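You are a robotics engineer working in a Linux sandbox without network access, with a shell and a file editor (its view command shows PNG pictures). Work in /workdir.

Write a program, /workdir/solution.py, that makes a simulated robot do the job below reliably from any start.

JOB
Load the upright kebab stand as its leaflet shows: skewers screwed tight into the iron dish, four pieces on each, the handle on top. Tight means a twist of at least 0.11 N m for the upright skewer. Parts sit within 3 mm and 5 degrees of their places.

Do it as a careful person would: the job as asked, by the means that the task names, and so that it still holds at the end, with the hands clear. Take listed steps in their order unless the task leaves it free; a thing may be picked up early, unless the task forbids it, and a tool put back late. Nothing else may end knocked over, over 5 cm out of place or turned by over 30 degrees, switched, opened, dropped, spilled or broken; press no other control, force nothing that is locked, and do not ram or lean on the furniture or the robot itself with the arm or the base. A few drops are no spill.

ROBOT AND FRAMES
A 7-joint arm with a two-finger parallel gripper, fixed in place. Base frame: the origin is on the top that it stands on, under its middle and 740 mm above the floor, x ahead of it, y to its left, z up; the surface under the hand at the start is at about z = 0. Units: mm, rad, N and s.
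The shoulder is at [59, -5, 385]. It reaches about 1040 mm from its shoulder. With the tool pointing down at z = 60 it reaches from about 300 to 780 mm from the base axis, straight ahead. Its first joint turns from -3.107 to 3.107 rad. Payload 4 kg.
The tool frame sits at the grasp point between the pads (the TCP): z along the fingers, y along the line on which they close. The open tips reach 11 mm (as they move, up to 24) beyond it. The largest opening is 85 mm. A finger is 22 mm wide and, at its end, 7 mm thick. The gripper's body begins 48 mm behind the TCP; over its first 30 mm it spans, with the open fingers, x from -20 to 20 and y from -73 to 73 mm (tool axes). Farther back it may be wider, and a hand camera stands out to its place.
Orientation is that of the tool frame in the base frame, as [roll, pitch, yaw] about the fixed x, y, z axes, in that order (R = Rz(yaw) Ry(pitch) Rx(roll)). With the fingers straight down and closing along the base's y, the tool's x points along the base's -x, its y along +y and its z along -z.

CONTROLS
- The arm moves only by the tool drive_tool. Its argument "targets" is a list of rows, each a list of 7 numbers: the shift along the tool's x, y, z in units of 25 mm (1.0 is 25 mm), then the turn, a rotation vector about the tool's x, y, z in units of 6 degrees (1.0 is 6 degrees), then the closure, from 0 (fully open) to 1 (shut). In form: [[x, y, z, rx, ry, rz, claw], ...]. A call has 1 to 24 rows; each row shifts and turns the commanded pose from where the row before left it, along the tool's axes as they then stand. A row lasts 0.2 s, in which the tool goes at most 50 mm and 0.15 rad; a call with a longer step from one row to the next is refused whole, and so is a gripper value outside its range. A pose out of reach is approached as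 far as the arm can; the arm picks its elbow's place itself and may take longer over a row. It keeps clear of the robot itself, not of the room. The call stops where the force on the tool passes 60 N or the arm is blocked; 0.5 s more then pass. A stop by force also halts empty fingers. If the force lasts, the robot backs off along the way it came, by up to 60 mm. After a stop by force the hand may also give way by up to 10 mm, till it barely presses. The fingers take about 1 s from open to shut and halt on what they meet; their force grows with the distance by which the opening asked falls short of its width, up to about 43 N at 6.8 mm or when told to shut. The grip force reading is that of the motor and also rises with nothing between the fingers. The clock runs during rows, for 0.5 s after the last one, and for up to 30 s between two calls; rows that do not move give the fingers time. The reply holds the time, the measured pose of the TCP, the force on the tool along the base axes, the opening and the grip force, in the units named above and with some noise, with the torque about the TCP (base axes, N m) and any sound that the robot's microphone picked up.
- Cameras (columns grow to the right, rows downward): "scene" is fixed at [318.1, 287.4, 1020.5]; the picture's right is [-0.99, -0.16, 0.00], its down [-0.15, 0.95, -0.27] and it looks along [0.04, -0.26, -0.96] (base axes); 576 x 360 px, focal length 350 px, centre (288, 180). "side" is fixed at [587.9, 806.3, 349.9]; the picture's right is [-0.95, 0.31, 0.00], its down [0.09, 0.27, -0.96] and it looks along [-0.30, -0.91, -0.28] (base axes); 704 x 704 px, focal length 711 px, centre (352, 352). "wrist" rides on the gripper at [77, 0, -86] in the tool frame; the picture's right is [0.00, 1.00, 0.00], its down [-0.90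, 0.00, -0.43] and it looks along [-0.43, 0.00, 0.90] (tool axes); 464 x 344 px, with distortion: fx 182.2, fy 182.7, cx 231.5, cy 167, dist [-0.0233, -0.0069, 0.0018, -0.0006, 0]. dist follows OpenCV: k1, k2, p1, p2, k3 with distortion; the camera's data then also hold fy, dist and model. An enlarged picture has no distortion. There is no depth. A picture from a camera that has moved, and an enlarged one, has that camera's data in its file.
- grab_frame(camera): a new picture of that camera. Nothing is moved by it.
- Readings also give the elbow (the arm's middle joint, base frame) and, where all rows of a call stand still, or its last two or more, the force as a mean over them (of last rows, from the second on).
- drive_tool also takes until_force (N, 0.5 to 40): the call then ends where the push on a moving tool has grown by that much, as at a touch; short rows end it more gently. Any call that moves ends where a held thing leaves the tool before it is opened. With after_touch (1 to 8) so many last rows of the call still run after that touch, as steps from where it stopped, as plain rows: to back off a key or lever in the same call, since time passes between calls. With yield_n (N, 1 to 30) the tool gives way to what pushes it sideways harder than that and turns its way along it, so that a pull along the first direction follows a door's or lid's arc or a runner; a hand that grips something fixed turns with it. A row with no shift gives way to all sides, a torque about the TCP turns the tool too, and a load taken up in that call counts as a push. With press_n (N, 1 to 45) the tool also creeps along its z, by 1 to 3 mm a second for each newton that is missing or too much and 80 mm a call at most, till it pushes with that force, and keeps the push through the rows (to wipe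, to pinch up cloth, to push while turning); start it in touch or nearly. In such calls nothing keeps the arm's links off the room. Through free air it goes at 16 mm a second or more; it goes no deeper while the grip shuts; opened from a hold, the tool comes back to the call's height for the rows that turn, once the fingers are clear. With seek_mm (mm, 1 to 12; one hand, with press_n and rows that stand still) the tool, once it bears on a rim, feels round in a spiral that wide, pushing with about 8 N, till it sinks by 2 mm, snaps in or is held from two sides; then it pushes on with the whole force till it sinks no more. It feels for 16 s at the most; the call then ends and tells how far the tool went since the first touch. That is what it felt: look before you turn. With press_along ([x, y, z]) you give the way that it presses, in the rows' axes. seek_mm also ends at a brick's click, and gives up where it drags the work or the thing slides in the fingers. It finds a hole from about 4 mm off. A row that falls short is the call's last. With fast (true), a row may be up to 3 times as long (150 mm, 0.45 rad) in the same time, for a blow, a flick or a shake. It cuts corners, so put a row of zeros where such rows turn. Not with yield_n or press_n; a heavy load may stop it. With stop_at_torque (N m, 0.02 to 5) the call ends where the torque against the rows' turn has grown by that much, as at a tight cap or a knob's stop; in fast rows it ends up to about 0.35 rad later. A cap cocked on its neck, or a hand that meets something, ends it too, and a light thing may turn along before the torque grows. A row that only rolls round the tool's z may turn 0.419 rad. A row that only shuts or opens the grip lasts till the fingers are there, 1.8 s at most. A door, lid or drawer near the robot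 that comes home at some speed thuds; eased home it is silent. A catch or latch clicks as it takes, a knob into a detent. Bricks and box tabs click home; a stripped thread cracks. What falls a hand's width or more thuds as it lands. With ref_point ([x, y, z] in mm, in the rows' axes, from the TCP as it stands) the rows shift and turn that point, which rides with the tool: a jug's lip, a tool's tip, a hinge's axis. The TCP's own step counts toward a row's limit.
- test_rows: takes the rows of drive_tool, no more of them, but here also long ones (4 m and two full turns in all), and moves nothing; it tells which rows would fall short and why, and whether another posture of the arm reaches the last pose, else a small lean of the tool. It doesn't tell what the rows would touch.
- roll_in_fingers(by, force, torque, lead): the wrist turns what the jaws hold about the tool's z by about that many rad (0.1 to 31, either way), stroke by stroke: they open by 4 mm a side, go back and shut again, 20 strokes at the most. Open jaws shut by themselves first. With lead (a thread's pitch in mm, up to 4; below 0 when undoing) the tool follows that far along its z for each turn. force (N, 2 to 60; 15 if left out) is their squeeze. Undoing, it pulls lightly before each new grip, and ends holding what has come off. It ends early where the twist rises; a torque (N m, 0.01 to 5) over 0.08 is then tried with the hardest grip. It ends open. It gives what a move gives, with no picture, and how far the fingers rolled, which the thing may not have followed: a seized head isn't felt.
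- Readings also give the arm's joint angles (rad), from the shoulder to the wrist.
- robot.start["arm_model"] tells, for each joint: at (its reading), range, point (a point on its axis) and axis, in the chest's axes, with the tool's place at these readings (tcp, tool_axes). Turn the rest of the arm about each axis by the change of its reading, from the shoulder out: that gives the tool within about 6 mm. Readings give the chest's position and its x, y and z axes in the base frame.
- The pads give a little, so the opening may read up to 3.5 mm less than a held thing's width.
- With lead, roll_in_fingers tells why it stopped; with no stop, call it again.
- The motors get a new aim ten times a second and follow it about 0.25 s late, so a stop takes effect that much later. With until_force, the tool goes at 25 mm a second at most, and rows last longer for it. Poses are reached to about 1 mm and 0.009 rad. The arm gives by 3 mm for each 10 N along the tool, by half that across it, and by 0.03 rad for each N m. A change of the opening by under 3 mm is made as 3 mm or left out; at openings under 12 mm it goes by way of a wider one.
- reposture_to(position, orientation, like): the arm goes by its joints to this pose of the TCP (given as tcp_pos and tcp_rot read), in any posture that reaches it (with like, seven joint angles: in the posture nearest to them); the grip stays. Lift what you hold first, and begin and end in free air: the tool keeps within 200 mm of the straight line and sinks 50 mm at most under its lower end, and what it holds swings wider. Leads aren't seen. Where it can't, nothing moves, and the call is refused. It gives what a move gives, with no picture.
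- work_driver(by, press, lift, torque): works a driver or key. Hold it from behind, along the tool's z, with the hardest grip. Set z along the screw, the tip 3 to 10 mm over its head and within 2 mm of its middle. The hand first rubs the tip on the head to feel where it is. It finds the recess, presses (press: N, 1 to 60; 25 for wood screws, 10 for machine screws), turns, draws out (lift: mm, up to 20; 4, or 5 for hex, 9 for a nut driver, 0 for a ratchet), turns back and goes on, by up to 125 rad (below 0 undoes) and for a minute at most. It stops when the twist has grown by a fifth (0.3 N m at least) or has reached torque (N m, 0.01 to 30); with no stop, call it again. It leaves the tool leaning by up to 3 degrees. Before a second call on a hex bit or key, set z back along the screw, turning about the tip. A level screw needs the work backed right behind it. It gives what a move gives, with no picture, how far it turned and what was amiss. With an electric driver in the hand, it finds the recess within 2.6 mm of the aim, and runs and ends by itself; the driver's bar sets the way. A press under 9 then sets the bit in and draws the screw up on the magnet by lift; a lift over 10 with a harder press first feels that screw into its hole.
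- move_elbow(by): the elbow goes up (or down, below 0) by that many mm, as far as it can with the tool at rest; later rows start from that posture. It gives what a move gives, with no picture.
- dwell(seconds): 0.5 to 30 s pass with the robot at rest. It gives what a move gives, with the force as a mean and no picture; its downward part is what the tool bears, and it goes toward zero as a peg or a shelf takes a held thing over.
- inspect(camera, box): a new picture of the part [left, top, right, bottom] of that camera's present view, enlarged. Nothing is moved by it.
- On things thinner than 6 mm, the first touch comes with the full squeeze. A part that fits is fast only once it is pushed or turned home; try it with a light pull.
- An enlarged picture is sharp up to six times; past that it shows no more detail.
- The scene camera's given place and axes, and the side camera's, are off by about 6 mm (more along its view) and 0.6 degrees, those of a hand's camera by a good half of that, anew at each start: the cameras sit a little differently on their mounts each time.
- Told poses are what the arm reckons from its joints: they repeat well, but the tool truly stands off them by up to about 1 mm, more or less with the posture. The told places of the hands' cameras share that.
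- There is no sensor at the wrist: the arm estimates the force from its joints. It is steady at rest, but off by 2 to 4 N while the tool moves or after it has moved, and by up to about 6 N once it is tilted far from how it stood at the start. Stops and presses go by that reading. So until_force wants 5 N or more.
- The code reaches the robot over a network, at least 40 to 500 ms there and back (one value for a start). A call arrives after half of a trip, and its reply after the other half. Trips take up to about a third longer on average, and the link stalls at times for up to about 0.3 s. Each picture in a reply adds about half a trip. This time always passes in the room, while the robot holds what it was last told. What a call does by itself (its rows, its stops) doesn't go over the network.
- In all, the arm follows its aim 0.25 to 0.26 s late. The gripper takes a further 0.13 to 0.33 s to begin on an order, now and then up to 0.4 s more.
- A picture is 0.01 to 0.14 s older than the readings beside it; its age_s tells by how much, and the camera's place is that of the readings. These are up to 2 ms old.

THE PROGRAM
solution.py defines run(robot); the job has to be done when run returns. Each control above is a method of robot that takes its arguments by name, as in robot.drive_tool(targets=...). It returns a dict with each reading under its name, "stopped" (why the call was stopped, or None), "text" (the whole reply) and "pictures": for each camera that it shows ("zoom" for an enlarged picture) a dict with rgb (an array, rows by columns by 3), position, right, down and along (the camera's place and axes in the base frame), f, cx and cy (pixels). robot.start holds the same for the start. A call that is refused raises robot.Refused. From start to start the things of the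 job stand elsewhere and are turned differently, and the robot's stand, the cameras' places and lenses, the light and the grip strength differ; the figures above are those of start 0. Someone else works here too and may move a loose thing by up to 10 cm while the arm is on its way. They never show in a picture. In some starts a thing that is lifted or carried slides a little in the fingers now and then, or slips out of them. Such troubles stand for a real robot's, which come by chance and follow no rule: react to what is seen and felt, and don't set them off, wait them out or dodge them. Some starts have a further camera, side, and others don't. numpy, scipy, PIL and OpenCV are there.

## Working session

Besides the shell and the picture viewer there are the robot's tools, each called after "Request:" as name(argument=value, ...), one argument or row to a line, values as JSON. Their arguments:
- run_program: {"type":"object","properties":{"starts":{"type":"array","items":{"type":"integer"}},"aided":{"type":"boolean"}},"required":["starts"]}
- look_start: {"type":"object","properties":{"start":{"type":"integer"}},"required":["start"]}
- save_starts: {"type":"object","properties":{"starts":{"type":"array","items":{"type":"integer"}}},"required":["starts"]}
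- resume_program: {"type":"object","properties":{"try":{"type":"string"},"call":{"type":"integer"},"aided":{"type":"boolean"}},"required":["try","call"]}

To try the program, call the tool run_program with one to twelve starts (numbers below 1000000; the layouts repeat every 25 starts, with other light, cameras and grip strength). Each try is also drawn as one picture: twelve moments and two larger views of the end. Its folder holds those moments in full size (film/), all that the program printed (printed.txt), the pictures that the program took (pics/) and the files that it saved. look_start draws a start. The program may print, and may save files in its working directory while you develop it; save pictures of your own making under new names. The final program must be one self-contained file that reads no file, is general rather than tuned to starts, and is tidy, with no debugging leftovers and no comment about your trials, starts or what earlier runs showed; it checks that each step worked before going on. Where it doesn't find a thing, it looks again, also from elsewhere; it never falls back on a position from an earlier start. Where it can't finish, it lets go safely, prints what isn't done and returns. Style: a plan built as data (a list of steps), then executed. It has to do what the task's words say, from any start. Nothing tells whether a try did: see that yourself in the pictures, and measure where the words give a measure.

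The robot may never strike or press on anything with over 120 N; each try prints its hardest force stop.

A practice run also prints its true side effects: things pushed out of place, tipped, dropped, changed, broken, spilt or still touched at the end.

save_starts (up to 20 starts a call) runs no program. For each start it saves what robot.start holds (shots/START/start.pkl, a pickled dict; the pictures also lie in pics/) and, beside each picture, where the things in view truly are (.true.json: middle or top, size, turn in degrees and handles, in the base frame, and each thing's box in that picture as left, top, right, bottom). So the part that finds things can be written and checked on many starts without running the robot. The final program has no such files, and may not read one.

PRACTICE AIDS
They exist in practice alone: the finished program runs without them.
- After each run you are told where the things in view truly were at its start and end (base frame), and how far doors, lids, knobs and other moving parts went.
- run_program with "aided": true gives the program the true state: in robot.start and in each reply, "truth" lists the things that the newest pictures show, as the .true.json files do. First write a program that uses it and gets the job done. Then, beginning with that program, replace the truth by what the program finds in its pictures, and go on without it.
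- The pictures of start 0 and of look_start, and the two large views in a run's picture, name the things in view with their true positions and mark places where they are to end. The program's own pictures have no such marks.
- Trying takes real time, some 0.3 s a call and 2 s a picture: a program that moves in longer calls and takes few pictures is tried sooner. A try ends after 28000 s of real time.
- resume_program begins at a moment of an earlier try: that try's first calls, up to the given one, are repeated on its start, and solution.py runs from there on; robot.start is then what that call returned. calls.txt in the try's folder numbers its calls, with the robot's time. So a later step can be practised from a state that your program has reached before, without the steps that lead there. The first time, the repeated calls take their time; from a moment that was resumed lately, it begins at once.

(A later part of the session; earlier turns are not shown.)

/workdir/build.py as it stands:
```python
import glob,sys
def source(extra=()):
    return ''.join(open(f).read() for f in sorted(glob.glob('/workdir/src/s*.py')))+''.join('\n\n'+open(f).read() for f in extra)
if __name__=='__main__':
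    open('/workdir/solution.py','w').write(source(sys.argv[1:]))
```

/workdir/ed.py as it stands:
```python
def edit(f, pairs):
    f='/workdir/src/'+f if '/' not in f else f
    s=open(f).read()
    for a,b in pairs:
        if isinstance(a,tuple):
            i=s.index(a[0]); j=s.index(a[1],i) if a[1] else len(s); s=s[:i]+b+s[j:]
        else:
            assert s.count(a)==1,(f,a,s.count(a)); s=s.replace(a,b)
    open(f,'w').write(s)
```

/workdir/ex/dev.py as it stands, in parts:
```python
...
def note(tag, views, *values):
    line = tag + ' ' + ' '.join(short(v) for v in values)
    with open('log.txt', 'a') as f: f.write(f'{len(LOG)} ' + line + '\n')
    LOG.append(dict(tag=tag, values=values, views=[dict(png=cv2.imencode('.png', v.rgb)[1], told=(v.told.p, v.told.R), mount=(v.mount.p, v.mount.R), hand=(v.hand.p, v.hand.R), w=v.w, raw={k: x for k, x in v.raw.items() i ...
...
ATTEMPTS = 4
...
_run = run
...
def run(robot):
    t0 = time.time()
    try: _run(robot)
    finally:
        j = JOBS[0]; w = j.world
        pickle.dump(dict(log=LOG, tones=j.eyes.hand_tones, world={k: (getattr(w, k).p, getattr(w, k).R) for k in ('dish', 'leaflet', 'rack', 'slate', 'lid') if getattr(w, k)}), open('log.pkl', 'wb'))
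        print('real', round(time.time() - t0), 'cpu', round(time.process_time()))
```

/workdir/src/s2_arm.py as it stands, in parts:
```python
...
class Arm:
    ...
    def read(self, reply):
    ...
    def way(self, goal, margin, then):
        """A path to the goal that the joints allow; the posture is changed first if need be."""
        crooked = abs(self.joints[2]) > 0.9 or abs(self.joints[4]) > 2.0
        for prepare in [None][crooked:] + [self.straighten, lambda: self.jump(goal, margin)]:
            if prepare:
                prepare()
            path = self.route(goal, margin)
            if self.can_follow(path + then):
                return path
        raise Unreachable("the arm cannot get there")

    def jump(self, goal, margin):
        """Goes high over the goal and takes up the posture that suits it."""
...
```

```bash
cd /workdir && cat src/s8_eyes.py
```

```text
# --------------------------------------------------------------------------
# Finding and measuring things
# --------------------------------------------------------------------------


def first(found):
    return next((thing for thing in found if thing is not None), None)


def calibrated(views, rough, model):
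    """Fits the views' mount and the empty dish together; gives the dish's pose and its support."""
    heights = [rough.raised(z) for z in range(-10, 11, 2)]
    middle = reconcile(views, [search([DISH_RIM], heights, view, 18, 1.5).p for view in views])
    turned = [Pose(middle, spin(turn * DEG)) for turn in range(0, 120, 3)]
    pose = max((fit(model, search(model, turned, view, 0, 1.5), views, spread(1, 0.5, 0.05, 3), 4)
                for view in views[-3:]), key=lambda result: result[1])[0]
    return fit(model, Pose(at_height(pose.p, 0), spin(pose.yaw)), views, spread(3, 0.5, 0.05, 2), 4, spread(3, 3, 0.4, 0.4))


def spot_skewers(view, world, centre):
    """Supports and poses of what may be skewers that the map lacks, lying or upright, the best first."""
    chart = Chart(view, at_height(centre, 12), 200, 1.5)
    edges = chart.edges([1, 0, 0], 0.03)
    side = [[0, 13.7], [16, 13.7], [16, 3.5], [113, 3.5]] - np.array([SKEWER_LENGTH / 2, 0])
    shape = polygon(np.vstack([side[::-1], side * [1, -1]]), 1.5, closed=False)
    lying = [(FALLEN_SKEWER, pose.raised(world.floor(pose.p)) @ LYING, spread(2, 3, 2, 3))
             for _, pose in chart.match(edges, shape, np.arange(0, 360, 2.5) * DEG, 0.2, signed=False)]
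    upright = [(SKEWER, pose.raised(world.floor(pose.p)), spread(2, 0.5, 0.3, 0.01))
               for _, pose in chart.match(edges, circle(13.4), [0.0], 0.15, signed=False)]
    taken = [part.middle for part in world.loose] + [world.dish(part.middle) for part in world.fitted()]
    found = []
    for candidates in (lying, upright):
        places = list(taken)
        for model, pose, leeway in candidates:
            middle = pose(UP * SKEWER_LENGTH / 2)
            if len(places) < len(taken) + 8 and all(norm((middle - place)[:2]) > 15 for place in places):
                places.append(middle)
                found.append(fit(model, search(model, [pose], view, 8, 1.0), [view], leeway, 4)[::-1])
    return sorted((result for result in found if result[0] > 0.35), key=lambda result: -result[0])


class Eyes:
    """Moves the hand camera about and keeps the map up to date."""

    def __init__(self, robot, arm, world):
        self.arm, self.world = arm, world
        self.cameras = Cameras(robot, arm)
        self.overviews = []
        self.scene_mount, self.scene_tones, self.hand_tones = Pose(), None, None
        self.mirages, self.rejected = [], []

    def look(self, point, depth, twist):
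        """Takes the hand to where its camera sees the point; the twist counts from the way out from the base."""
        out, solids, balls = bearing(point - SHOULDER), self.world.solids(), self.arm.balls()
        others = [solid for solid in solids if solid.distance(point) > 6]
        options = itertools.product((0, 25, 50, 90, 130), range(-50, 51, 10), (0, -20, 20, -45, 45))
        failures = 0
        for extra, lean, turn in sorted(options, key=lambda o: o[0] + 1.5 * abs(o[1]) + abs(o[2])):
            axes = rot(heading(out + np.pi / 2) * lean * DEG) @ hand_axes(out + twist + turn * DEG)
            pose = hand_at(point, axes, depth + extra)
            if not reachable(pose) or clearance([pose], balls, solids)[0] < 12:
                continue
            eye = pose(self.cameras.on_hand.p)
            sight = np.linspace(point + unit(eye - point) * 25, eye, 16)
            if min(solid.distance(sight).min() for solid in others) < 13:
                continue
            try:
                return self.arm.travel(pose)
            except Unreachable:
                failures += 1
                if failures == 4:
                    break
        raise Unreachable("no place to look from")

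    def looks(self, point, depth, twists):
        """Goes round these looks from the nearer end, leaving out those that cannot be had."""
        now = twist_of(self.arm.pose)
        near = [abs(twist_of(hand_at(point, hand_axes(bearing(point - SHOULDER) + t * DEG), depth)) - now)
                for t in (twists[0], twists[-1])]
        for twist in twists if near[0] <= near[1] else twists[::-1]:
            try:
                self.look(point, depth, twist * DEG)
            except Unreachable:
                continue
            yield twist

    # The layout

    def survey(self):
        """Looks from high up, here and there, until the dish, the leaflet, the rack and the slate are found."""
        self.arm.line(self.arm.lifted(self.arm.pose, 380))
        self.arm.roll(self.arm.joints[6] - np.clip(self.arm.joints[6], -1.5, 1.5))
        middle = bearing(self.arm.pose.p - SHOULDER)
        views = [self.cameras.scene()]
        dish = spot_dish(views[0])
        if dish:
            middle = bearing(dish.p - SHOULDER)
        found = dict(leaflet=None, rack=None, slate=None)
        done = 0
        for count, (turn, radius) in enumerate([(0, 400), (50, 400), (-50, 400), (-25, 560), (25, 560),
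                                                (95, 400), (-95, 400), (140, 400), (-140, 400)], 1):
            way = middle + turn * DEG
            try:
                self.arm.travel(Pose(at_height(SHOULDER, 380) + heading(way) * radius, hand_axes(way, -15 * DEG)))
            except Unreachable:
                continue
            views += [self.cameras.wide(), self.cameras.scene()]
            dish = dish or first(spot_dish(view) for view in views[-2:])
            if dish:
                for name, spot in (("leaflet", spot_leaflet), ("rack", spot_rack), ("slate", spot_slate)):
                    found[name] = found[name] or first(spot(view, dish) for view in views[done:])
                done = len(views)
            if count >= 3 and all(found.values()):
                break
        else:
            raise Trouble("the dish, the leaflet, the rack or the slate is not in sight")
        self.overviews = views
        self.world.dish = dish
        vars(self.world).update(found)
        self.expect_skewers(15.0)

    def expect_skewers(self, doubt):
        places = self.world.rack([[k * RACK_PITCH, 0, RACK_SIZE[2]] for k in (-1, 0, 1)])
        self.world.loose = [Part("skewer", Pose(place), doubt) for place in places]

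    def calibrate(self):
        """Finds how the hand camera truly sits, from views of the empty dish all round."""
        world, views = self.world, []
        for depth, twists in ((240, (-45, 135)), (110, (-135, -45, 45, 135))):
            for _ in self.looks(world.dish.p + UP * 15, depth, twists):
                if not views:
                    world.dish = spot_dish(self.cameras.wide()) or world.dish
                views.append(self.cameras.close(world.dish.p + UP * 15, 104))
        if len(views) < 4:
            raise Trouble("too few views of the dish")
        pose, support = calibrated(views, world.dish, world.stand_model())
        note("calibrate", views, support, pose.p, pose.yaw / DEG, views[0].mount.p, rotvec(views[0].mount.R) / DEG)  # dev
        if support < 0.55:
            raise Trouble("the dish does not fit its pictures")
        world.dish, self.cameras.mount = Pose(pose.p, spin(pose.yaw)), views[0].mount
        self.hand_tones = np.nanmedian([counter_tones(view, world.dish) for view in views[:2]], 0)

    def chart(self):
        """Maps the rack, the slate, the lid and the pieces with the calibrated camera."""
        world = self.world
        for view in self.overviews:
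            seen = None if view.blinds else spot_dish(view)
            if seen and norm(seen.p - world.dish.p) < 50:
                self.scene_tones = counter_tones(view, seen)
                self.scene_mount = Pose(at_height(world.dish.p - seen.p, 0) @ view.told.R)
                break
        for view in self.overviews:
            view.seat(self.cameras.mount if view.blinds else self.scene_mount)
        views = sorted(self.overviews, key=lambda view: not view.blinds)
        world.leaflet = first(spot_leaflet(view, world.dish) for view in views) or world.leaflet
        world.rack = first(spot_rack(view, world.dish) for view in views) or world.rack
        world.slate = first(spot_slate(view, world.dish) for view in views) or world.slate
        self.expect_skewers(8.0)
        views = [self.cameras.wide() for _ in self.looks(world.slate.p, 300, (-90, 0, 90))]
        fits = [fit(SLATE_EDGES, search(SLATE_EDGES, [world.slate], view, 16, 2.0), views, spread(5, 0.1, 0.1, 2))
                for view in views]
        pose, support = max(fits, key=lambda result: result[1], default=(None, 0.0))
        if support > 0.3:
            world.slate = Pose(at_height(pose.p, 0), spin(pose.yaw))
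        world.lid = first(spot_lid(view, world.slate, world.dish) for view in views + self.overviews)
        for view in views:
            self.notice(view, world.slate.p, 330)
        note("chart", views, support, world.lid and world.slate.local(world.lid.p), len(world.loose) - 3, [(p.name[:2], *p.pose.p[:2].round().astype(int).tolist()) for p in world.loose[3:]])  # dev

    def notice(self, view, centre, reach, names=KINDS, least=0.45):
        """Enters the pieces that a wide view shows into the map."""
        world = self.world
        base, doubt = (self.hand_tones, 4.0) if view.blinds else (self.scene_tones, 9.0)
        fitted = [(part.name, world.dish(part.pose.p)) for part in world.fitted()]
        for name in names:
            for score, point in spot_blobs(view, base, name, at_height(centre, 22), reach) if base is not None else ():
                if score < least:
                    break
                ray = unit(point - view.pose.p)
                level = world.floor(point) + 0.75 * KINDS[name].height
                point = at_height(point + ray * (level - point[2]) / ray[2], level - 0.25 * KINDS[name].height)
                behind = world.leaflet.local(point)
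                if (any(norm(np.cross(place - point, ray)) < 22 for other, place in fitted if other == name)
                        or any(other == name and norm(place - point) < 15 for other, place in self.mirages)
                        or behind[1] > 0 and abs(behind[0]) < LEAFLET_WIDTH / 2):
                    continue
                known = first(part for part in world.loose if part.name == name and norm(part.pose.p - point) < 28)
                if known is None:
                    world.loose.append(Part(name, Pose(point), doubt))
                elif known.doubt >= doubt or norm(known.pose.p - point) > 2.5 * doubt:
                    known.pose, known.doubt = Pose(point), doubt

    def hunt(self, name):
        """Looks over the counter for a piece of this kind, ever more widely."""
        world = self.world
        for least, centre, twists in ((0.4, world.slate.p, (-90, 0)), (0.3, world.dish.p, (-120, 0, 120)),
                                      (0.2, world.slate.p, (45, 135)), (0.15, world.dish.p, (-60, 60))):
            for _ in self.looks(centre, 300, twists):
                self.notice(self.cameras.wide(), centre, 450, [name], least)
                scene = self.cameras.scene()
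                scene.seat(self.scene_mount)
                self.notice(scene, world.dish.p, 550, [name], max(least, 0.4))
                if any(part.name == name for part in world.loose):
                    return
        self.mirages.clear()
        raise Trouble(f"no {name} piece is in sight")

    # The parts

    def piece(self, name):
        """Finds a loose piece of this kind and measures it."""
        world = self.world
        for _ in range(8):
            if not any(part.name == name for part in world.loose):
                self.hunt(name)
            part = min((part for part in world.loose if part.name == name), key=self.awkwardness)
            if self.measure_piece(part):
                return part
        raise Trouble(f"no {name} piece could be measured")

    def awkwardness(self, part):
        """Low for a part that is well known and stands free."""
        gap = min([norm(other.pose.p - part.pose.p) for other in self.world.loose if other is not part] + [70])
        return 40 * part.snags + 3 * part.doubt - gap + 0.05 * norm(part.pose.p - self.world.slate.p)

    def measure_piece(self, part):
        world, sightings = self.world, []
        for _ in self.looks(part.pose.p, 65, (-120, 0, 120)):
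            if not sightings:
                part.doubt = max(part.doubt, 4.0)
                self.notice(self.cameras.wide(), part.pose.p, 170)
            sightings.append(self.sight(part))
            if sightings[-1].area < 450:
                break
        seen = [sighting for sighting in sightings if sighting.area >= 450]
        pose, misfit, shown = piece_pose(part.kind, seen) if len(seen) >= 2 else (None, np.inf, 0.0)
        note("piece", [s.view for s in sightings], part.name, [round(s.area) for s in sightings], misfit, shown,  # dev
             pose and pose.p, pose and pose.tilt / DEG)  # dev
        rejections = sum(name == part.name and norm(place - part.pose.p) < 20 for name, place in self.rejected)
        if misfit > 0.8 + 0.3 * min(rejections, 2) or len(seen) < len(sightings):
            world.loose.remove(part)
            (self.mirages if len(sightings) == 1 else self.rejected).append((part.name, part.pose.p))
            return False
        if pose.axis @ (UP + 0.3 * unit(pose.p - world.slate.p)) < 0:
            pose = pose @ Pose(R=rot([np.pi, 0, 0]))
        if pose.tilt < 9.5 * DEG:
            pose = Pose(pose.p, swing(pose.axis, UP) @ pose.R)
        part.pose, part.doubt = pose, 0.0
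        world.loose = [other for other in world.loose
                       if other is part or other.name != part.name or norm(other.pose.p - pose.p) > 30]
        return True

    def sight(self, part):
        """A sighting of the piece from where the hand is; it is taken again if the piece is off its middle."""
        for _ in range(3):
            view = self.cameras.close(part.pose.p, 36)
            sighting = Sighting(view, part.kind, part.pose.p, self.hand_tones)
            if sighting.area < 300 or norm(view.onto(sighting.middle, part.pose.p[2]) - part.pose.p) < 6:
                break
            part.pose = Pose(view.onto(sighting.middle, part.pose.p[2]))
        return sighting

    def skewer(self):
        """Measures a loose skewer: one that has got away, or else the one that is easiest to get at."""
        world = self.world
        known = [part for part in world.loose if part.name == "skewer"]
        if known and "skewer" not in world.lost:
            part = min(known, key=lambda part: 200 * part.snags + abs(norm((part.pose.p - SHOULDER)[:2]) - 450))
            if self.measure_skewer(part):
                return part
            world.loose.remove(part)
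            world.mislay(part, part.pose.p)
        near = world.lost.pop("skewer", world.rack.p)
        for centre in (near, world.dish.p, world.rack.p, *(near + step for step in ring(230, 6)), world.slate.p):
            for _ in self.looks(at_height(centre, 10), 220, (-60, 60)):
                view = self.cameras.close(centre, 170)
                found = spot_skewers(view, world, centre)
                note("skewers", [view], [(round(s, 2), *p.p.round().tolist(), round(p.tilt / DEG)) for s, p in found], (centre, WORLD(world)))  # dev
                for part in (Part("skewer", pose) for _, pose in found[:2]):
                    if self.measure_skewer(part):
                        world.loose.append(part)
                        return part
        raise Trouble("no skewer is in sight")

    def measure_skewer(self, part):
        upright = part.pose.tilt < 20 * DEG
        model, leeway = (SKEWER, spread(3, 1, 0.3, 0.01)) if upright else (FALLEN_SKEWER, spread(3, 5, 4, 3))
        views, pose = [], part.pose
        for _ in self.looks(part.middle, 110, (-60, 0, 60)):
            views.append(self.cameras.close(pose([[0, 0, 5], [0, 0, 125]]), 22))
            if len(views) == 1:
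                pose = search(model, [pose], views[0], 22 if upright else 8, 1.0)
        if len(views) < 2:
            return False
        pose, support = fit(model, pose, views, leeway, 6 if upright else 12)
        note("skewer", views, support, pose.p, pose.p - part.pose.p, pose.tilt / DEG, ((pose.p, pose.R), (part.pose.p, part.pose.R)))  # dev
        if support > 0.45:
            part.pose, part.doubt = pose, 0.0
        return support > 0.45

    def handle(self):
        """Finds the handle by its wooden knob and measures it."""
        world = self.world
        tried = []
        known = [(1.0, part.middle) for part in world.loose if part.name == "handle"]
        world.loose = [part for part in world.loose if part.name != "handle"]
        for found in itertools.chain([known], self.knobs()):
            for _, point in found:
                if any(norm(point - place) < 25 for place in tried):
                    continue
                tried.append(point)
                point = at_height(point, world.floor(point))
                views = [self.cameras.close(point, 80) for _ in self.looks(point + UP * 16, 80, (-60, 0, 60))]
                if len(views) < 2:
                    continue
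                turned = [Pose(point, spin(turn * DEG)) for turn in range(0, 120, 3)]
                pose, support = max((fit(HANDLE, search(HANDLE, turned, view, 26, 2.0), views, spread(3, 1, 0.3, 3))
                                     for view in views), key=lambda result: result[1])
                note("handle", views, support, pose.p, pose.p - point, pose.tilt / DEG)  # dev
                if support > 0.4:
                    world.loose.append(Part("handle", pose))
                    return world.loose[-1]
        raise Trouble("the handle is not in sight")

    def knobs(self):
        """From one place after another, the brown patches that may be the handle's knob."""
        world = self.world
        beyond = world.rack.p + unit(world.rack.p - world.dish.p) * 80
        for centre, twists in ((beyond, (0, 90)), (world.dish.p, (-90, 90)), (world.slate.p, (-90, 90))):
            for _ in self.looks(centre, 280, twists):
                scene = self.cameras.scene()
                scene.seat(self.scene_mount)
                found = spot_blobs(self.cameras.wide(), self.hand_tones, "knob", at_height(centre, 25), 400, 13.0)
                if self.scene_tones is not None:
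                    found += spot_blobs(scene, self.scene_tones, "knob", at_height(centre, 25), 400, 13.0)
                found = [(score - norm(point - beyond) / 1500, point) for score, point in found
                         if score > 0.3 and norm(point - world.dish.p) > 110 and world.leaflet.local(point)[1] < 185]
                yield sorted(found, key=lambda blob: -blob[0])[:2]

    def stand(self, view=None):
        """Measures the dish with what is on it, from where the hand is."""
        world = self.world
        model, leeway = world.stand_model(), spread(2, 0.7, 0.05, 2)

        def around(place, turns, view):
            turned = [Pose(place, spin(world.dish.yaw + turn * DEG)) for turn in turns]
            return fit(model, search(model, turned, view, 16, 1.5), [view], leeway, 6)

        view = view or self.stand_view()
        pose, support = fit(model, world.dish, [view], leeway, 6)
        if support < 0.5:
            pose, support = max((pose, support), around(world.dish.p, range(-12, 13, 2), view), key=lambda fits: fits[1])
        note("stand", [view], support, pose.p - world.dish.p, wrap(pose.yaw - world.dish.yaw) / DEG)  # dev
        if support >= 0.35:
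            world.dish = Pose(pose.p, spin(pose.yaw))
            return
        scene = self.cameras.scene()
        scene.seat(self.scene_mount)
        for seen in filter(None, (spot_dish(view) for view in (self.cameras.wide(), scene))):
            pose, support = around(seen.p, range(-58, 59, 2), self.cameras.close(seen.p + UP * 15, 104))
            if support >= 0.35 or norm(seen.p - world.dish.p) > 16:
                world.dish = Pose(pose.p, spin(pose.yaw)) if support >= 0.35 else Pose(seen.p, world.dish.R)
                break
        raise Trouble("the stand is not where it was")

    def stand_view(self, also=()):
        rim = flat(circle(DISH_RADIUS, 12)[0], 15)
        tips = [at + UP * (BOSS_TOP + SKEWER_LENGTH) for at, stack in zip(POSTS, self.world.stacks) if stack]
        return self.cameras.close(np.vstack([self.world.dish(np.vstack([rim, *tips])), *also]), 14)

    def sits_on(self, name, post_number, needed=1):
        """Whether a piece of this kind shows at its seat on the skewer, from so many sides."""
        seat = self.world.dish(self.world.seat(name, post_number).p)
        outward = (bearing(seat - self.world.dish.p) - bearing(seat - SHOULDER)) / DEG
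        twists = sorted(wrap(outward + turn, 360) for turn in (-50, 0, 50))
        for _ in itertools.chain([None] if needed == 1 else [], self.looks(seat, TIP + 30 - seat[2], twists)):
            view = self.cameras.close(seat, 50)
            sighting = Sighting(view, KINDS[name], seat, self.hand_tones)
            note("height", [view], name, sighting.area, sighting.area and norm(np.cross(seat - view.pose.p, view.rays(sighting.middle))))  # dev
            needed -= sighting.area > 400 and norm(np.cross(seat - view.pose.p, view.rays(sighting.middle))) < 6
            if not needed:
                return True
        return False
```

```bash
cd /workdir && cat src/s9a_hands.py
```

```text
# --------------------------------------------------------------------------
# Gripping and carrying
# --------------------------------------------------------------------------

LEANS = (0, 6, 12, 18, 24, 30, 36, 42, 48, 54)
TOUCH = 7.0


class Hold:
    """How a part is gripped: at which height on its axis, how far the fingers may pass that, and the openings."""

    def __init__(self, part, turn=0.0, play=6.0, height=84.0):
        self.turn = turn
        if part.kind:
            self.height, self.room = 0.0, part.underside - 3.5
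            self.width = 2 * part.half[0 if abs(np.sin(turn)) > 0.7 else 1]
            self.shut, self.open = self.width - 3.5, self.width + 2 * play
            return
        if part.name == "handle":
            self.height, self.room, self.width = 20.0, 9.5, KNOB_WIDTH
        elif part.pose.tilt < 20 * DEG:
            self.height, self.room, self.width = height, 16.0, ROD_WIDTH
        else:
            self.height, self.room, self.width = 36.0, 9.0, ROD_WIDTH
        self.shut, self.open = 0.0, self.width + 3 * play

    def bite(self, lean):
        """How far the finger tips reach past the gripped point."""
        return (self.room - PAD_HALF_WIDTH * abs(np.sin(lean))) / np.cos(lean)

    def grasp(self, lean, shy=0.0):
        """The tool's pose in the part's frame; `shy` holds the fingers back."""
        return hand_at(UP * self.height, hand_axes(self.turn, lean), tip_depth(self.width) - self.bite(lean) + shy)


class Move:
    """A chosen way to take a part and the poses to which it is then to go."""

    def __init__(self, cost, part, hold, grasp, poses):
        self.cost, self.part, self.hold, self.grasp, self.poses = cost, part, hold, grasp, poses


def backed(pose, by):
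    return pose.shifted(-pose.axis * by)


def steepness(pose):
    """The cost of a leaning hand; it is higher where the camera hangs low."""
    lean = angle_between(pose.axis, -UP) / DEG
    return lean * (0.6 if pose.R[2, 0] < 0 else 0.5) + 4 * max(lean - 45, 0)


class Hands:
    """Picks parts up, carries them and puts them down."""

    def __init__(self, arm, world, eyes):
        self.arm, self.world, self.eyes = arm, world, eyes
        self.part = self.hold = self.in_hand = None
        self.shunned = []

    def strain(self, poses, opening, solids, least=1.5):
        """The cost of having the hand at these poses: infinite if it cannot be, high where it went wrong before."""
        if not all(reachable(pose) for pose in poses):
            return np.inf
        gap = clearance(poses, self.arm.balls(opening, np.zeros((0, 4))), solids).min()
        if gap < least:
            return np.inf
        spans = [norm(wrist_of(pose) - SHOULDER) for pose in poses]
        cost = 3 * max(5 - gap, 0) + 0.3 * max(WRIST_REACH[0] + 20 - min(spans), max(spans) - WRIST_REACH[1] + 20, 0)
        cost += 0.3 * max(abs(twist_of(poses[0])) / DEG - 135, 0)
        for bad in self.shunned:
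            if norm(bad.p - poses[-1].p) < 25 and abs(bad.R[:, 1] @ poses[-1].R[:, 1]) > 0.9:
                cost += 40 if angle_between(bad.axis, poses[-1].axis) > 9 * DEG else 80
        return cost

    def taking(self, part, turn, lean, solids):
        """The cheapest hold on the part from this direction: its cost, the hold and the tool's pose on the part."""
        best = (np.inf, None, None)
        for shy, play in itertools.product((0, 2, 4, 7, 10), (6.0, 3.0)):
            hold = Hold(part, turn, play)
            grasp, cost = hold.grasp(lean, shy), 4 * shy + 2 * (6 - play) + 10 * max(shy - hold.bite(lean), 0)
            pose = part.pose @ grasp
            if cost < best[0] and shy * np.cos(lean) < hold.room + 1:
                cost += max(self.strain([backed(pose, 45), backed(pose, 20), pose], hold.open, solids),
                            self.strain([pose.raised(30), pose], hold.width, solids))
                best = min(best, (cost, hold, grasp), key=lambda option: option[0])
        return best

    def choose(self, part, places, original=None, liking=lambda turn: 0.0):
        """The best move of the part to one of the places, or None. A place is a cost and the part's poses there."""
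        solids = self.world.solids(but=original or part)
        options = []
        for turn, lean in itertools.product(range(0, 360, 15 if part.round else 90), {*LEANS, *np.negative(LEANS)}):
            grasp = Hold(part, turn * DEG).grasp(lean * DEG)
            cost = steepness(part.pose @ grasp) + steepness(places[0][1][0] @ grasp) + liking(turn)
            options.append((cost + 0.02 * abs(twist_of(part.pose @ grasp)) / DEG, turn * DEG, lean * DEG))
        best, limit = None, 300.0
        for cost, turn, lean in sorted(options):
            if cost >= limit:
                break
            taking, hold, grasp = self.taking(part, turn, lean, solids)
            for extra, poses in places:
                if cost + taking + extra < limit:
                    total = cost + taking + extra + self.strain([pose @ grasp for pose in poses], hold.open, solids)
                    if total < limit:
                        best, limit = Move(total, part, hold, grasp, poses), total
        note("choose", [], part.name, best and (round(best.cost), round(angle_between(best.grasp.axis, -UP) / DEG * np.sign(-best.grasp.R[2, 0])), best.hold.open).__repr__(), (WORLD(self.world), ))  # dev
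        return best

    def go(self, pose, then):
        """Travels to the pose from which the others are to be reached; they are shunned if that cannot be."""
        try:
            self.arm.travel(pose, then=then)
        except Unreachable:
            self.shunned.append(then[-1])
            raise

    def approach(self, pose, within=1.2):
        """Comes in along the fingers, feeling for anything in the way."""
        arm = self.arm
        start = backed(pose, min(32.0, norm(pose.p - arm.pose.p)))
        if norm(start.p - arm.pose.p) > 1.5:
            arm.line(start)
        if self.feel(pose, 4.0) and norm(pose.p - arm.pose.p) > 2.0:
            note("blocked", [], pose.local(arm.pose.p), arm.force)  # dev
            self.shunned.append(pose)
            arm.line(start)
            raise Trouble("something is in the way of the fingers")
        arm.settle(pose, within=within)

    def feel(self, goal, step, force=TOUCH):
        """Moves until the goal or a touch, and tells whether it touched. A touch counts once it is felt twice."""
        arm, last = self.arm, None
        for _ in range(4):
            if not arm.line(goal, step, until_force=force):
                return False
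            note("felt", [], arm.reply["stopped"][:60], norm(goal.p - arm.pose.p))  # dev
            if norm(goal.p - arm.pose.p) < 1.2 or last is not None and norm(arm.pose.p - last) < 1.2:
                break
            last = arm.pose.p
        return True

    def take(self, move, original=None):
        """Grips the part."""
        arm, part, hold = self.arm, move.part, move.hold
        pose = part.pose @ move.grasp
        arm.grip(hold.open)
        self.go(backed(pose, 32), [pose])
        self.approach(pose)
        seen = arm.pose.inverse() @ part.pose
        arm.grip(hold.shut)
        self.world.loose.remove(original or part)
        self.part, self.hold = part, hold
        note("take", [], part.name, arm.opening, arm.reply["grasp_force"], pose.local(arm.pose.p))  # dev
        if not arm.gripping() or abs(arm.opening - hold.width) > 3.6:
            self.world.loose.append(Part(part.name, part.pose, 6.0))
            self.shunned.append(pose)
            self.let_go()
            arm.line(backed(arm.pose, 40))
            raise Trouble(f"the {part.name} is not between the fingers")
        middle = seen(UP * hold.height)
        self.carry(seen.turned(swing(seen.axis, seen.axis * [1, 0, 1]), middle).shifted(middle * [0, -1, 0]))

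    def lift(self):
        if self.arm.line(self.arm.pose.raised(30), 8.0):
            raise Trouble(f"the {self.part.name} did not come up")

    def carry(self, in_hand):
        sagged = in_hand.shifted(-self.arm.pose.R[2] * self.part.sag)
        self.in_hand, self.arm.load = in_hand, np.vstack([self.part.balls(in_hand), self.part.balls(sagged)])

    def holding(self):
        return self.part is not None and self.arm.gripping()

    def held_pose(self):
        return self.arm.pose @ self.in_hand

    def for_part(self, pose):
        """The tool's pose that has the held part at this one."""
        return pose @ self.in_hand.inverse()

    def bring(self, poses):
        """Carries the part to the first of these poses."""
        self.go(self.for_part(poses[0]), [self.for_part(pose) for pose in poses[1:]])

    def place(self, pose, within=1.2):
        """Moves the part straight to the pose, with its underside true."""
        goal = self.for_part(pose)
        if self.feel(goal, 4.0, 10.0) and norm(goal.p - self.arm.pose.p) > 2.0:
            raise Trouble(f"the {self.part.name} has met something too soon")
        self.arm.settle(goal, self.in_hand(-UP * self.part.underside), within)

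    def let_go(self):
        self.arm.grip(self.hold.open)
        self.part = self.in_hand = self.arm.load = None

    def spots(self, part, near):
        """Free places on the slate where the part could stand upright."""
        return [(3.0 * rank, [pose.raised(20 + part.sag), pose]) for rank, spot in enumerate(self.world.free_spots(near)[:6])
                for pose in (Pose(spot + UP * part.underside, spin(turn * DEG)) for turn in range(0, 360, 30))]

    def set_down(self, poses=None):
        """Stands the held part on the slate and leaves it there."""
        arm, part = self.arm, self.part
        if poses is None:
            solids, grasp = self.world.solids(), self.in_hand.inverse()
            poses = min(self.spots(part, arm.pose.p), key=lambda place: place[0] + self.strain(
                [pose @ grasp for pose in place[1]], self.hold.open, solids, 0.5))[1]
        self.bring(poses)
        if not self.feel(self.for_part(poses[-1].raised(12)), 3.0, 8.0):
            self.arm.settle(self.for_part(poses[-1].raised(12)))
            self.feel(self.for_part(poses[-1].raised(1.0)), 1.5, 5.0)
        self.let_go()
        self.world.loose.append(Part(part.name, poses[-1], 3.0))
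        arm.line(backed(arm.pose, 45))
        return self.world.loose[-1]

    def move_to_slate(self, piece):
        """Stands a measured part on a free spot, upright if it can; gives it as it is then, or None."""
        guises = [(0, piece)]
        if piece.kind and piece.pose.tilt > 50 * DEG:
            guises += [(30, piece.flipped()), (150, piece.as_it_lies())]
        best = (np.inf, None)
        for cost, guise in guises:
            move = self.choose(guise, self.spots(guise, piece.pose.p), piece) if cost + 45 < best[0] else None
            if move and cost + move.cost < best[0]:
                best = (cost + move.cost, move)
        if best[1] is None:
            return None
        self.take(best[1], piece)
        self.lift()
        return self.set_down(best[1].poses)

    def swing_round(self, pose, centre, angle, opening, solids, least):
        """The poses of the hand round the upright through the centre, as far toward the angle as it can go."""
        path = [pose]
        for turn in np.arange(1, abs(angle) // (4 * DEG) + 1) * 4 * DEG * np.sign(angle):
            pose = path[0].turned(spin(turn), centre)
            if not reachable(pose) or abs(posture(pose)[6]) > 2.7 and abs(posture(pose)[6]) > abs(posture(path[-1])[6]):
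                break
            path.append(pose)
        gaps = clearance(path, self.arm.balls(opening, np.zeros((0, 4))), solids)
        return path[1:int(np.argmax(np.append(gaps, -1) < least))]

    def sweep(self, centre, angle, solids, lead=0.0):
        """Turns the hand about the upright through the centre, sinking by the lead; tells how far it turned."""
        arm = self.arm
        start = arm.pose
        path = self.swing_round(start, centre, angle, arm.opening, solids, 3.0)
        path = [pose.raised(-lead * (k + 1) * 4 / 360) for k, pose in enumerate(path)]
        while path and not arm.can_follow(path):
            path = path[:-4]
        if not path:
            return 0.0
        turned = len(path) * 4 * DEG
        if angle_between(start.axis, -UP) < 0.015 and norm((start.p - centre)[:2]) < 0.8:
            stopped = arm.roll(-np.sign(angle) * turned, lead * turned / (2 * np.pi))
        else:
            stopped = arm.follow(path)
        if stopped:
            raise Trouble(f"the hand was stopped in its turn ({stopped})")
        return turned
```

```bash
cd /workdir && cat src/s9b_job.py src/s9c_plan.py
```

```text
# --------------------------------------------------------------------------
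# The steps of the job
# --------------------------------------------------------------------------

THREAD_TURNS = 4.0
TIGHT = 0.17
NUT_STEP = 6 * DEG
TIP = BOSS_TOP + SKEWER_LENGTH
LEDGE = BOSS_TOP + ROD_TOP
HANDLE_SEAT = LEDGE + 1.0


class Job:
    """Each step checks its own result, raises Trouble if that is lacking, and can then be tried again."""

    def __init__(self, robot):
        self.world = World()
        self.arm = Arm(robot, self.world.solids)
        self.eyes = Eyes(robot, self.arm, self.world)
        self.hands = Hands(self.arm, self.world, self.eyes)
        self.posts = []
        self.wound = {}
        self.offered = set()

    def survey(self):
        self.eyes.survey()

    def calibrate(self):
        self.eyes.calibrate()

    def chart(self):
        """Also settles the order of the studs: the one that is hardest to get round comes first."""
        self.eyes.chart()
        reaches = [norm((self.world.dish(at) - SHOULDER)[:2]) for at in POSTS]
        self.posts = sorted(range(len(POSTS)), key=lambda k: -abs(reaches[k] - 450))

    def on_post(self, k, height, turn=0.0):
        """A pose on the axis of a stud, with x pointing away from the dish's middle."""
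        return self.world.dish @ Pose(POSTS[k] + UP * height, spin(bearing(POSTS[k]) + turn))

    def over(self, target, k, height):
        """The target, moved onto the stud's axis as it was last measured."""
        return Pose(self.on_post(k, height).p, target.R)

    # Skewers

    def stand_skewer(self, number):
        """Sets a skewer on its stud and starts the thread."""
        world, arm, hands, k = self.world, self.arm, self.hands, self.posts[number]
        if world.stacks[k]:
            return
        part = self.eyes.skewer()
        if part.pose.tilt > 20 * DEG:
            if not hands.move_to_slate(part):
                part.snags += 1
                raise Trouble("no way to grip the fallen skewer")
            part = self.eyes.skewer()
        places = [(0.0, [self.on_post(k, STUD_TOP + 50, turn), self.on_post(k, BOSS_TOP, turn - 70 * DEG),
                         self.on_post(k, BOSS_TOP, turn - 35 * DEG), self.on_post(k, BOSS_TOP, turn)])
                  for turn in np.arange(0, 360, 20) * DEG]
        move = hands.choose(part, places)
        if move is None:
            part.snags += 1
            raise Trouble("no way to grip the skewer")
        poses = move.poses
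        hands.take(move)
        hands.lift()
        hands.bring([poses[0], poses[-1], poses[1]])
        self.eyes.stand()
        view = self.eyes.cameras.close(hands.held_pose()([[0, 0, 0], [0, 0, ROD_TOP]]), 18)
        pose, support = fit(SKEWER, hands.held_pose(), [view], spread(0.7, 0.5, 0.4, 0.01), 8)
        note("held skewer", [view], support, hands.held_pose().local(pose.p), angle_between(pose.axis, hands.held_pose().axis) / DEG)  # dev
        if support < 0.3:
            raise Trouble("the skewer has shifted in the fingers")
        hands.carry(arm.pose.inverse() @ pose)
        for offset in [0 * UP, *ring(1.3, 6, arm.pose.yaw), *ring(2.6, 10)]:
            hands.place(self.over(poses[0], k, STUD_TOP + 2.5).shifted(offset), 0.5)
            hands.feel(hands.for_part(self.over(poses[0], k, BOSS_TOP - 1).shifted(offset)), 1.5, 8.0)
            foot = world.dish.local(hands.held_pose().p)[2]
            note("stud", [], offset, foot, arm.force)  # dev
            if foot < STUD_TOP - 3.2:
                break
            arm.line(arm.pose.raised(4), 4.0)
        else:
            raise Trouble("the skewer does not find its stud")
        if foot < BOSS_TOP + 1:
            raise Trouble("the skewer met no stud")
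        solids, self.wound[k] = world.solids(), 0.0
        world.stacks[k].append(Part("skewer", Pose(POSTS[k] + UP * (BOSS_TOP + 2))))
        try:
            self.wound[k] = hands.sweep(hands.held_pose().p, -2 * np.pi, solids, PITCH)
        finally:
            hands.let_go()
        note("stood", [], self.wound[k] / DEG)  # dev

    def wind(self, number):
        """Runs the skewer down its thread by the rod, until the rod slips in the fingers."""
        world, arm, hands, k = self.world, self.arm, self.hands, self.posts[number]
        self.stand_skewer(number)
        skewer = world.stacks[k][0]
        hold, lean = self.best_stroke(k)
        grasp = hold.grasp(lean)
        pose = self.on_post(k, skewer.pose.p[2]) @ grasp
        arm.grip(hold.open)
        hands.go(pose.raised(60), [pose])
        self.eyes.stand()
        pose = self.on_post(k, skewer.pose.p[2]) @ grasp
        arm.line(pose.raised(45))
        if hands.feel(pose, 5.0):
            raise Trouble("the fingers do not get round the skewer")
        centre, solids, pinched = self.on_post(k, 0).p, world.solids(but=skewer), grasp.local(UP * hold.height)
        for _ in range(30):
            left = THREAD_TURNS * 2 * np.pi - self.wound[k]
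            if left < 30 * DEG:
                break
            hands.sweep(centre, left, solids)
            arm.settle(hand_at(at_height(centre, arm.pose(pinched)[2]), hand_axes(arm.pose.yaw, lean), pinched[2]),
                       pinched, 0.6)
            arm.grip(hold.shut)
            if not arm.gripping():
                world.stacks[k].clear()
                world.mislay(skewer, centre)
                raise Trouble("the skewer is not between the fingers")
            force = arm.force  # dev
            turned = hands.sweep(centre, -left, solids, PITCH)
            self.wound[k] += turned
            note("stroke", [], turned / DEG, lean / DEG, force, arm.force, arm.joints[[2, 4, 6]])  # dev
            arm.grip(hold.open)
        else:
            raise Trouble("there is no room to turn the skewer")
        arm.line(arm.pose.raised(60))
        skewer.pose = Pose(POSTS[k] + UP * BOSS_TOP)

    def best_stroke(self, k):
        """A hold on this skewer, and the lean that allows long strokes round it."""
        skewer = self.world.stacks[k][0]
        solids, centre = self.world.solids(but=skewer), self.on_post(k, 0).p
        best = (0.0, None, None)
        for lean in np.array([0, 6, -6, 12, -12, 18, -18, 26, -26]) * DEG:
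            if 5.4 * (1 - abs(lean)) <= best[0]:
                break
            for hold in (Hold(skewer, turn * DEG, height=102.0) for turn in range(0, 360, 45)):
                pose = self.on_post(k, BOSS_TOP) @ hold.grasp(lean)
                if self.hands.strain([pose.raised(60), pose], hold.open, solids, 4.0) < 30:
                    arc = 4 * DEG * sum(len(self.hands.swing_round(pose, centre, way, hold.open, solids, 4.0))
                                        for way in (-2 * np.pi, 2 * np.pi))
                    merit = arc * (1 - abs(lean)) - 0.02 * abs(twist_of(pose) - twist_of(self.arm.pose))
                    best = max(best, (merit, hold, lean), key=lambda stroke: stroke[0])
        if best[1] is None:
            raise Unreachable("there is no room to turn the skewer")
        return best[1:]

    def tighten(self, number):
        """Turns the knurled nut a little at a time, until it holds the twist or begins to turn the heavy dish."""
        world, arm, hands, k = self.world, self.arm, self.hands, self.posts[number]
        opening = NUT_WIDTH + 10.5
        lean, azimuth, arc = self.best_pinch(k, opening)

        def pinch(turned):
            return hand_at(self.on_post(k, BOSS_TOP + NUT_HEIGHT / 2).p, hand_axes(azimuth - turned, lean), 13.5)

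        arm.grip(opening)
        hands.go(backed(pinch(0), 70), [pinch(arc), pinch(0)])
        self.eyes.stand()
        hands.approach(pinch(0), 0.6)
        turned, tight, yaws, twists = 0.0, False, [world.dish.yaw], []
        while not tight and len(yaws) < 20:
            if turned + NUT_STEP > arc:
                arm.follow([pinch(angle) for angle in np.linspace(turned, 0, 8)])
                turned = 0.0
            arm.grip(0.0)
            if not NUT_WIDTH - 3.6 < arm.opening < NUT_WIDTH + 3:
                raise Trouble("the nut is not between the fingers")
            arm.follow([pinch(turned + share * NUT_STEP) for share in (0.5, 1.0)], 2.0)
            turned += NUT_STEP
            held = self.twist_about(k)
            arm.grip(opening)
            twists.append(held - self.twist_about(k))
            self.eyes.stand()
            yaws.append(world.dish.yaw)
            dish_follows = wrap(yaws[-2] - yaws[-1]) > 1.5 * DEG and wrap(yaws[0] - yaws[-1]) > 2 * DEG
            tight = dish_follows or twists[-1] >= TIGHT and max(twists[-3:-1], default=0) >= TIGHT
            note("pinch", [], lean / DEG, arc / DEG, len(yaws) - 1, twists[-1], wrap(yaws[-1] - yaws[0]) / DEG, TRUTH(self, "dish"))  # dev
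        arm.line(backed(arm.pose, 70))
        if not tight:
            self.wound[k] -= 3 * np.pi
            self.wind(number)
            raise Trouble("the skewer is not tight yet")

    def twist_about(self, k):
        arm = self.arm
        return arm.torque[2] + np.cross(arm.pose.p - self.on_post(k, 0).p, arm.force)[2] / 1000

    def best_pinch(self, k, opening):
        """The lean and turn at which the fingers get round the nut, and how far they can turn it from there."""
        solids, nut = self.world.solids(), self.on_post(k, BOSS_TOP + NUT_HEIGHT / 2).p
        best = (np.inf, None, None, None)
        for (cost, lean), turn in itertools.product(((0, 37), (5, 33), (10, 42), (20, -45), (25, -50), (25, -40)),
                                                    np.arange(0, 360, 8) * DEG):
            pose = hand_at(nut, hand_axes(turn, lean * DEG), 13.5)
            if cost < best[0]:
                cost += self.hands.strain([backed(pose, 70), backed(pose, 35), pose], opening, solids, 1.0)
            if cost < best[0]:
                path = self.hands.swing_round(pose, nut, -41 * DEG, opening, solids, 1.0)
                if len(path) >= 3:
                    cost += 4 * (10 - len(path)) + self.hands.strain([backed(path[-1], 70), backed(path[-1], 35)], opening, solids)
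                    best = min(best, (cost, lean * DEG, turn, len(path) * 4 * DEG), key=lambda choice: choice[0])
        if best[1] is None:
            raise Unreachable("the fingers cannot get round the nut")
        return best[1:]

    # Pieces

    def threading(self, name, k):
        """A move that takes a piece of this kind onto the skewer.

        A piece that leans, lies on its side or is hard to get at is stood on the slate first.
        """
        world, eyes, hands = self.world, self.eyes, self.hands
        kind = KINDS[name]
        heights = TIP + kind.height / 2 + 40, max(world.seat(name, k).p[2] + 1, LEDGE - 12)
        places = [(0.0 if turn % 90 == 0 else 150.0 if kind.square else 3.0,
                   [self.on_post(k, height, turn * DEG) for height in heights])
                  for turn in sorted(range(0, 360, 15), key=lambda turn: turn % 90)]
        piece, moved = eyes.piece(name), False
        for _ in range(5):
            move = hands.choose(piece, places) if piece.pose.tilt < DEG else None
            if move and (move.cost < 150 or moved):
                return move
            stood = hands.move_to_slate(piece)
            if stood is None:
                piece.snags += 1
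                self.make_room(piece)
            moved = stood is not None and eyes.measure_piece(stood)
            piece = stood if moved else eyes.piece(name)
        raise Trouble(f"no way to grip the {name} piece")

    def make_room(self, piece):
        """Moves the nearest other piece away from this one."""
        near = [other for other in self.world.loose
                if other.kind and other is not piece and norm(other.pose.p - piece.pose.p) < 90]
        for other in sorted(near, key=lambda other: norm(other.pose.p - piece.pose.p)):
            if self.eyes.measure_piece(other) and self.hands.move_to_slate(other):
                return

    def thread(self, name, number):
        """Threads a piece, unless one has come to lie in its place in an earlier attempt."""
        world, k = self.world, self.posts[number]
        if not ((name, k) in self.offered and self.eyes.sits_on(name, k, 2)):
            self.slide_on(name, k)
            if not self.eyes.sits_on(name, k):
                raise Trouble(f"the {name} piece is not in its place")
        world.stacks[k].append(Part(name, world.seat(name, k)))

    def slide_on(self, name, k):
        world, arm, eyes, hands = self.world, self.arm, self.eyes, self.hands
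        move = self.threading(name, k)
        part, poses = move.part, move.poses
        seat, over, past = world.seat(name, k).p[2], TIP + part.underside, poses[-1].p[2] - world.dish.p[2]
        hands.take(move)
        before = eyes.cameras.close(hands.held_pose().p, 40), arm.pose
        hands.lift()
        self.offered.add((name, k))
        hands.bring(poses)
        view = eyes.stand_view(hands.held_pose()(balls_in_box(-part.half, part.half)[:, :3]))
        eyes.stand(view)
        shift, alike = hole_shift(before, (view, arm.pose), hands.in_hand @ Pose(UP * part.underside))
        note("slip", [before[0], view], name, shift, alike, ((hands.in_hand.p, hands.in_hand.R), ))  # dev
        if norm(shift) > 2.5 or alike < 0.55:
            raise Trouble(f"the {name} piece has shifted in the fingers")
        for offset in [0 * UP, *ring(1.5, 4, arm.pose.yaw)]:
            hands.place(self.over(poses[0], k, over + 5 if not norm(offset) else LEDGE + part.underside + 3).shifted(offset), 0.8)
            touched = hands.feel(hands.for_part(self.over(poses[0], k, past).shifted(offset)), 3.0, 6.0)
            height = world.dish.local(hands.held_pose().p)[2]
            note("thread", [], offset, touched, height - part.underside, arm.force, arm.opening)  # dev
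            if height - part.underside < LEDGE - 4:
                break
            if height > over - 6:
                raise Trouble(f"the {name} piece missed the skewer")
        else:
            raise Trouble(f"the {name} piece hangs on the skewer's shoulder")
        heights = np.arange(height, seat + 0.5, -1.0)
        if len(heights) > 2:
            path = [arm.pose.raised(z - height) for z in heights]
            gaps = clearance(path, arm.balls(hands.hold.open, np.zeros((0, 4))), world.solids())
            clear = [gap > 2.0 and reachable(pose) for gap, pose in zip(gaps, path)] + [False]
            hands.feel(path[max(clear.index(False) - 1, 0)], 4.0, 6.0)
        note("release", [], world.dish.local(hands.held_pose().p)[2] - seat)  # dev
        hands.let_go()
        arm.line(arm.pose.raised(max(TIP + 30 - arm.pose.p[2], 10)), 12.0)

    # The handle

    def fit_handle(self):
        world, arm, hands = self.world, self.arm, self.hands
        part = self.eyes.handle()
        places = [(0.0, [world.dish @ Pose(UP * height, spin(turn * DEG)) for height in (TIP + 30, LEDGE)])
                  for turn in (0, 120, 240)]
        move = hands.choose(part, places, liking=lambda turn: 0.2 * abs(turn % 120 - 60))
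        if move is None:
            raise Trouble("no way to grip the handle")
        turn = round(wrap(move.poses[0].yaw - world.dish.yaw) / (120 * DEG)) * 120 * DEG
        hands.take(move)
        hands.lift()
        hands.bring(move.poses)
        for _ in range(3):
            view = self.eyes.cameras.close(np.vstack([hands.held_pose()(POSTS), world.dish(np.add(POSTS, UP * TIP)),
                                                      world.dish(np.add(POSTS, UP * LEDGE))]), 14)
            self.eyes.stand()
            pose, support = fit(HANDLE, hands.held_pose(), [view], spread(1.5, 1.5, 2, 2), 8)
            note("held handle", [view], support, hands.held_pose().local(pose.p), rotvec(hands.held_pose().R.T @ pose.R) / DEG)  # dev
            if support < 0.35:
                raise Trouble("the handle has shifted in the fingers")
            hands.carry(arm.pose.inverse() @ pose)
            hands.place(world.dish @ Pose(UP * (TIP + 3), spin(turn)), 0.5)
            touched = hands.feel(hands.for_part(world.dish @ Pose(UP * (LEDGE + 0.3), spin(turn))), 1.5, 9.0)
            height = world.dish.local(hands.held_pose().p)[2]
            note("pins", [], touched, height, arm.force)  # dev
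            if height < TIP - 8:
                break
            hands.place(world.dish @ Pose(UP * (TIP + 30), spin(turn)))
        else:
            raise Trouble("the handle's eyes do not find the skewers")
        hands.let_go()
        part.pose = Pose(UP * HANDLE_SEAT, spin(turn))
        world.handle = part
        arm.line(backed(arm.pose, 50))

    def check_handle(self):
        world = self.world
        seat = world.dish @ world.handle.pose
        views = [self.eyes.cameras.close(seat.p, 70) for _ in self.eyes.looks(seat.p + UP * 16, 80, (-60, 60))]
        pose, support = fit(HANDLE, seat, views, spread(2, 4, 3, 2), 12)
        note("handle on", views, support, seat.local(pose.p), pose.tilt / DEG)  # dev
        if support < 0.35 or abs(pose.p[2] - seat.p[2]) > 2 or pose.tilt > 2.5 * DEG:
            raise Trouble("the handle is not down on the skewers")

    def withdraw(self):
        arm = self.arm
        arm.line(arm.lifted(arm.pose, 300))

    def recover(self):
        """Gets the hand empty and into free air after a failed attempt."""
        arm, hands = self.arm, self.hands
        for _ in range(3):
            if hands.holding():
                try:
                    arm.line(arm.lifted(arm.pose, min(arm.pose.p[2] + 110, 260)), 10.0)
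                    hands.set_down()
                except Trouble as trouble:
                    print(f"setting down: {trouble}")
        if hands.holding():
            hands.feel(arm.pose.raised(-arm.pose.p[2]), 3.0)
        if hands.part:
            self.world.mislay(hands.part, arm.pose.p)
            hands.let_go()
        elif arm.gripping():
            arm.grip(arm.opening + 12)
        arm.line(arm.lifted(arm.pose, 200), 15.0)


# --------------------------------------------------------------------------
# The plan
# --------------------------------------------------------------------------

ATTEMPTS = 6

PLAN = [
    ("find the dish, the leaflet, the rack and the slate", Job.survey, ()),
    ("calibrate the hand camera on the dish", Job.calibrate, ()),
    ("map the loose parts", Job.chart, ()),
    *((words.format(number + 1), action, (number,)) for number in range(3) for words, action in (
        ("stand skewer {} on its stud", Job.stand_skewer),
        ("run skewer {} down its thread", Job.wind),
        ("tighten skewer {}", Job.tighten))),
    *((f"thread the {name} piece on skewer {number + 1}", Job.thread, (name, number))
      for name in ("orange", "onion", "green", "paneer") for number in range(3)),
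    ("put the handle on", Job.fit_handle, ()),
    ("see that the handle is down", Job.check_handle, ()),
    ("take the hand away", Job.withdraw, ()),
]


def attempt(job, robot, words, action, arguments):
    """Tries a step until it has worked; tells whether it did."""
    for _ in range(ATTEMPTS):
        note("STEP", [], words, job.arm.reply["t"])  # dev
        try:
            action(job, *arguments)
            return True
        except (Trouble, robot.Refused) as trouble:
            print(f"{words}: {trouble}")
            note("TROUBLE", [], str(trouble))  # dev
            if STRICT: raise  # dev
        try:
            job.recover()
        except (Trouble, robot.Refused) as trouble:
            print(f"clearing up: {trouble}")
    return False


def run(robot):
    job = Job(robot)
    for index, step in enumerate(PLAN):
        if not attempt(job, robot, *step):
            print("Not done: " + "; ".join(words for words, _, _ in PLAN[index:]))
            return
    print("The kebab stand is loaded.")
```

```bash
cd /workdir && python - <<'E'
from ed import edit
edit('s2_arm.py',[("""        crooked = abs(self.joints[2]) > 0.9 or abs(self.joints[4]) > 2.0
        for prepare in [None][crooked:] + [self.straighten, lambda: self.jump(goal, margin)]:
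""","""        changes = [self.straighten, lambda: self.jump(goal, margin)]
        crooked = abs(self.joints[2]) > 0.9 or abs(self.joints[4]) > 2.0
        for prepare in changes if crooked else [None] + changes:
""")])
edit('s9c_plan.py',[("""    for _ in range(ATTEMPTS):
        note""","""    mishaps = Trouble, robot.Refused, ValueError, cv2.error
    for _ in range(ATTEMPTS):
        note"""),("""        except (Trouble, robot.Refused) as trouble:
            print(f"{words}: {trouble}")
            note("TROUBLE", [], str(trouble))  # dev
""","""        except mishaps as trouble:
            print(f"{words}: {trouble}")
            note("TROUBLE", [], str(trouble), "" if isinstance(trouble, Trouble) else __import__("traceback").format_exc())  # dev
"""),("""        except (Trouble, robot.Refused) as trouble:
            print(f"clearing up: {trouble}")""","""        except mishaps as trouble:
            print(f"clearing up: {trouble}")""")])
edit('ex/dev.py',[("""    try: _run(robot)
    finally:""","""    try: _run(robot)
    except Exception as e:
        import traceback
        note('CRASH', [], traceback.format_exc()); print('CRASH', repr(e)[:100])
    finally:""")])
E
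python build.py ex/dev.py ex/drops.py && python -c "import ast;ast.parse(open('solution.py').read())"
```

```text
(no output)
```

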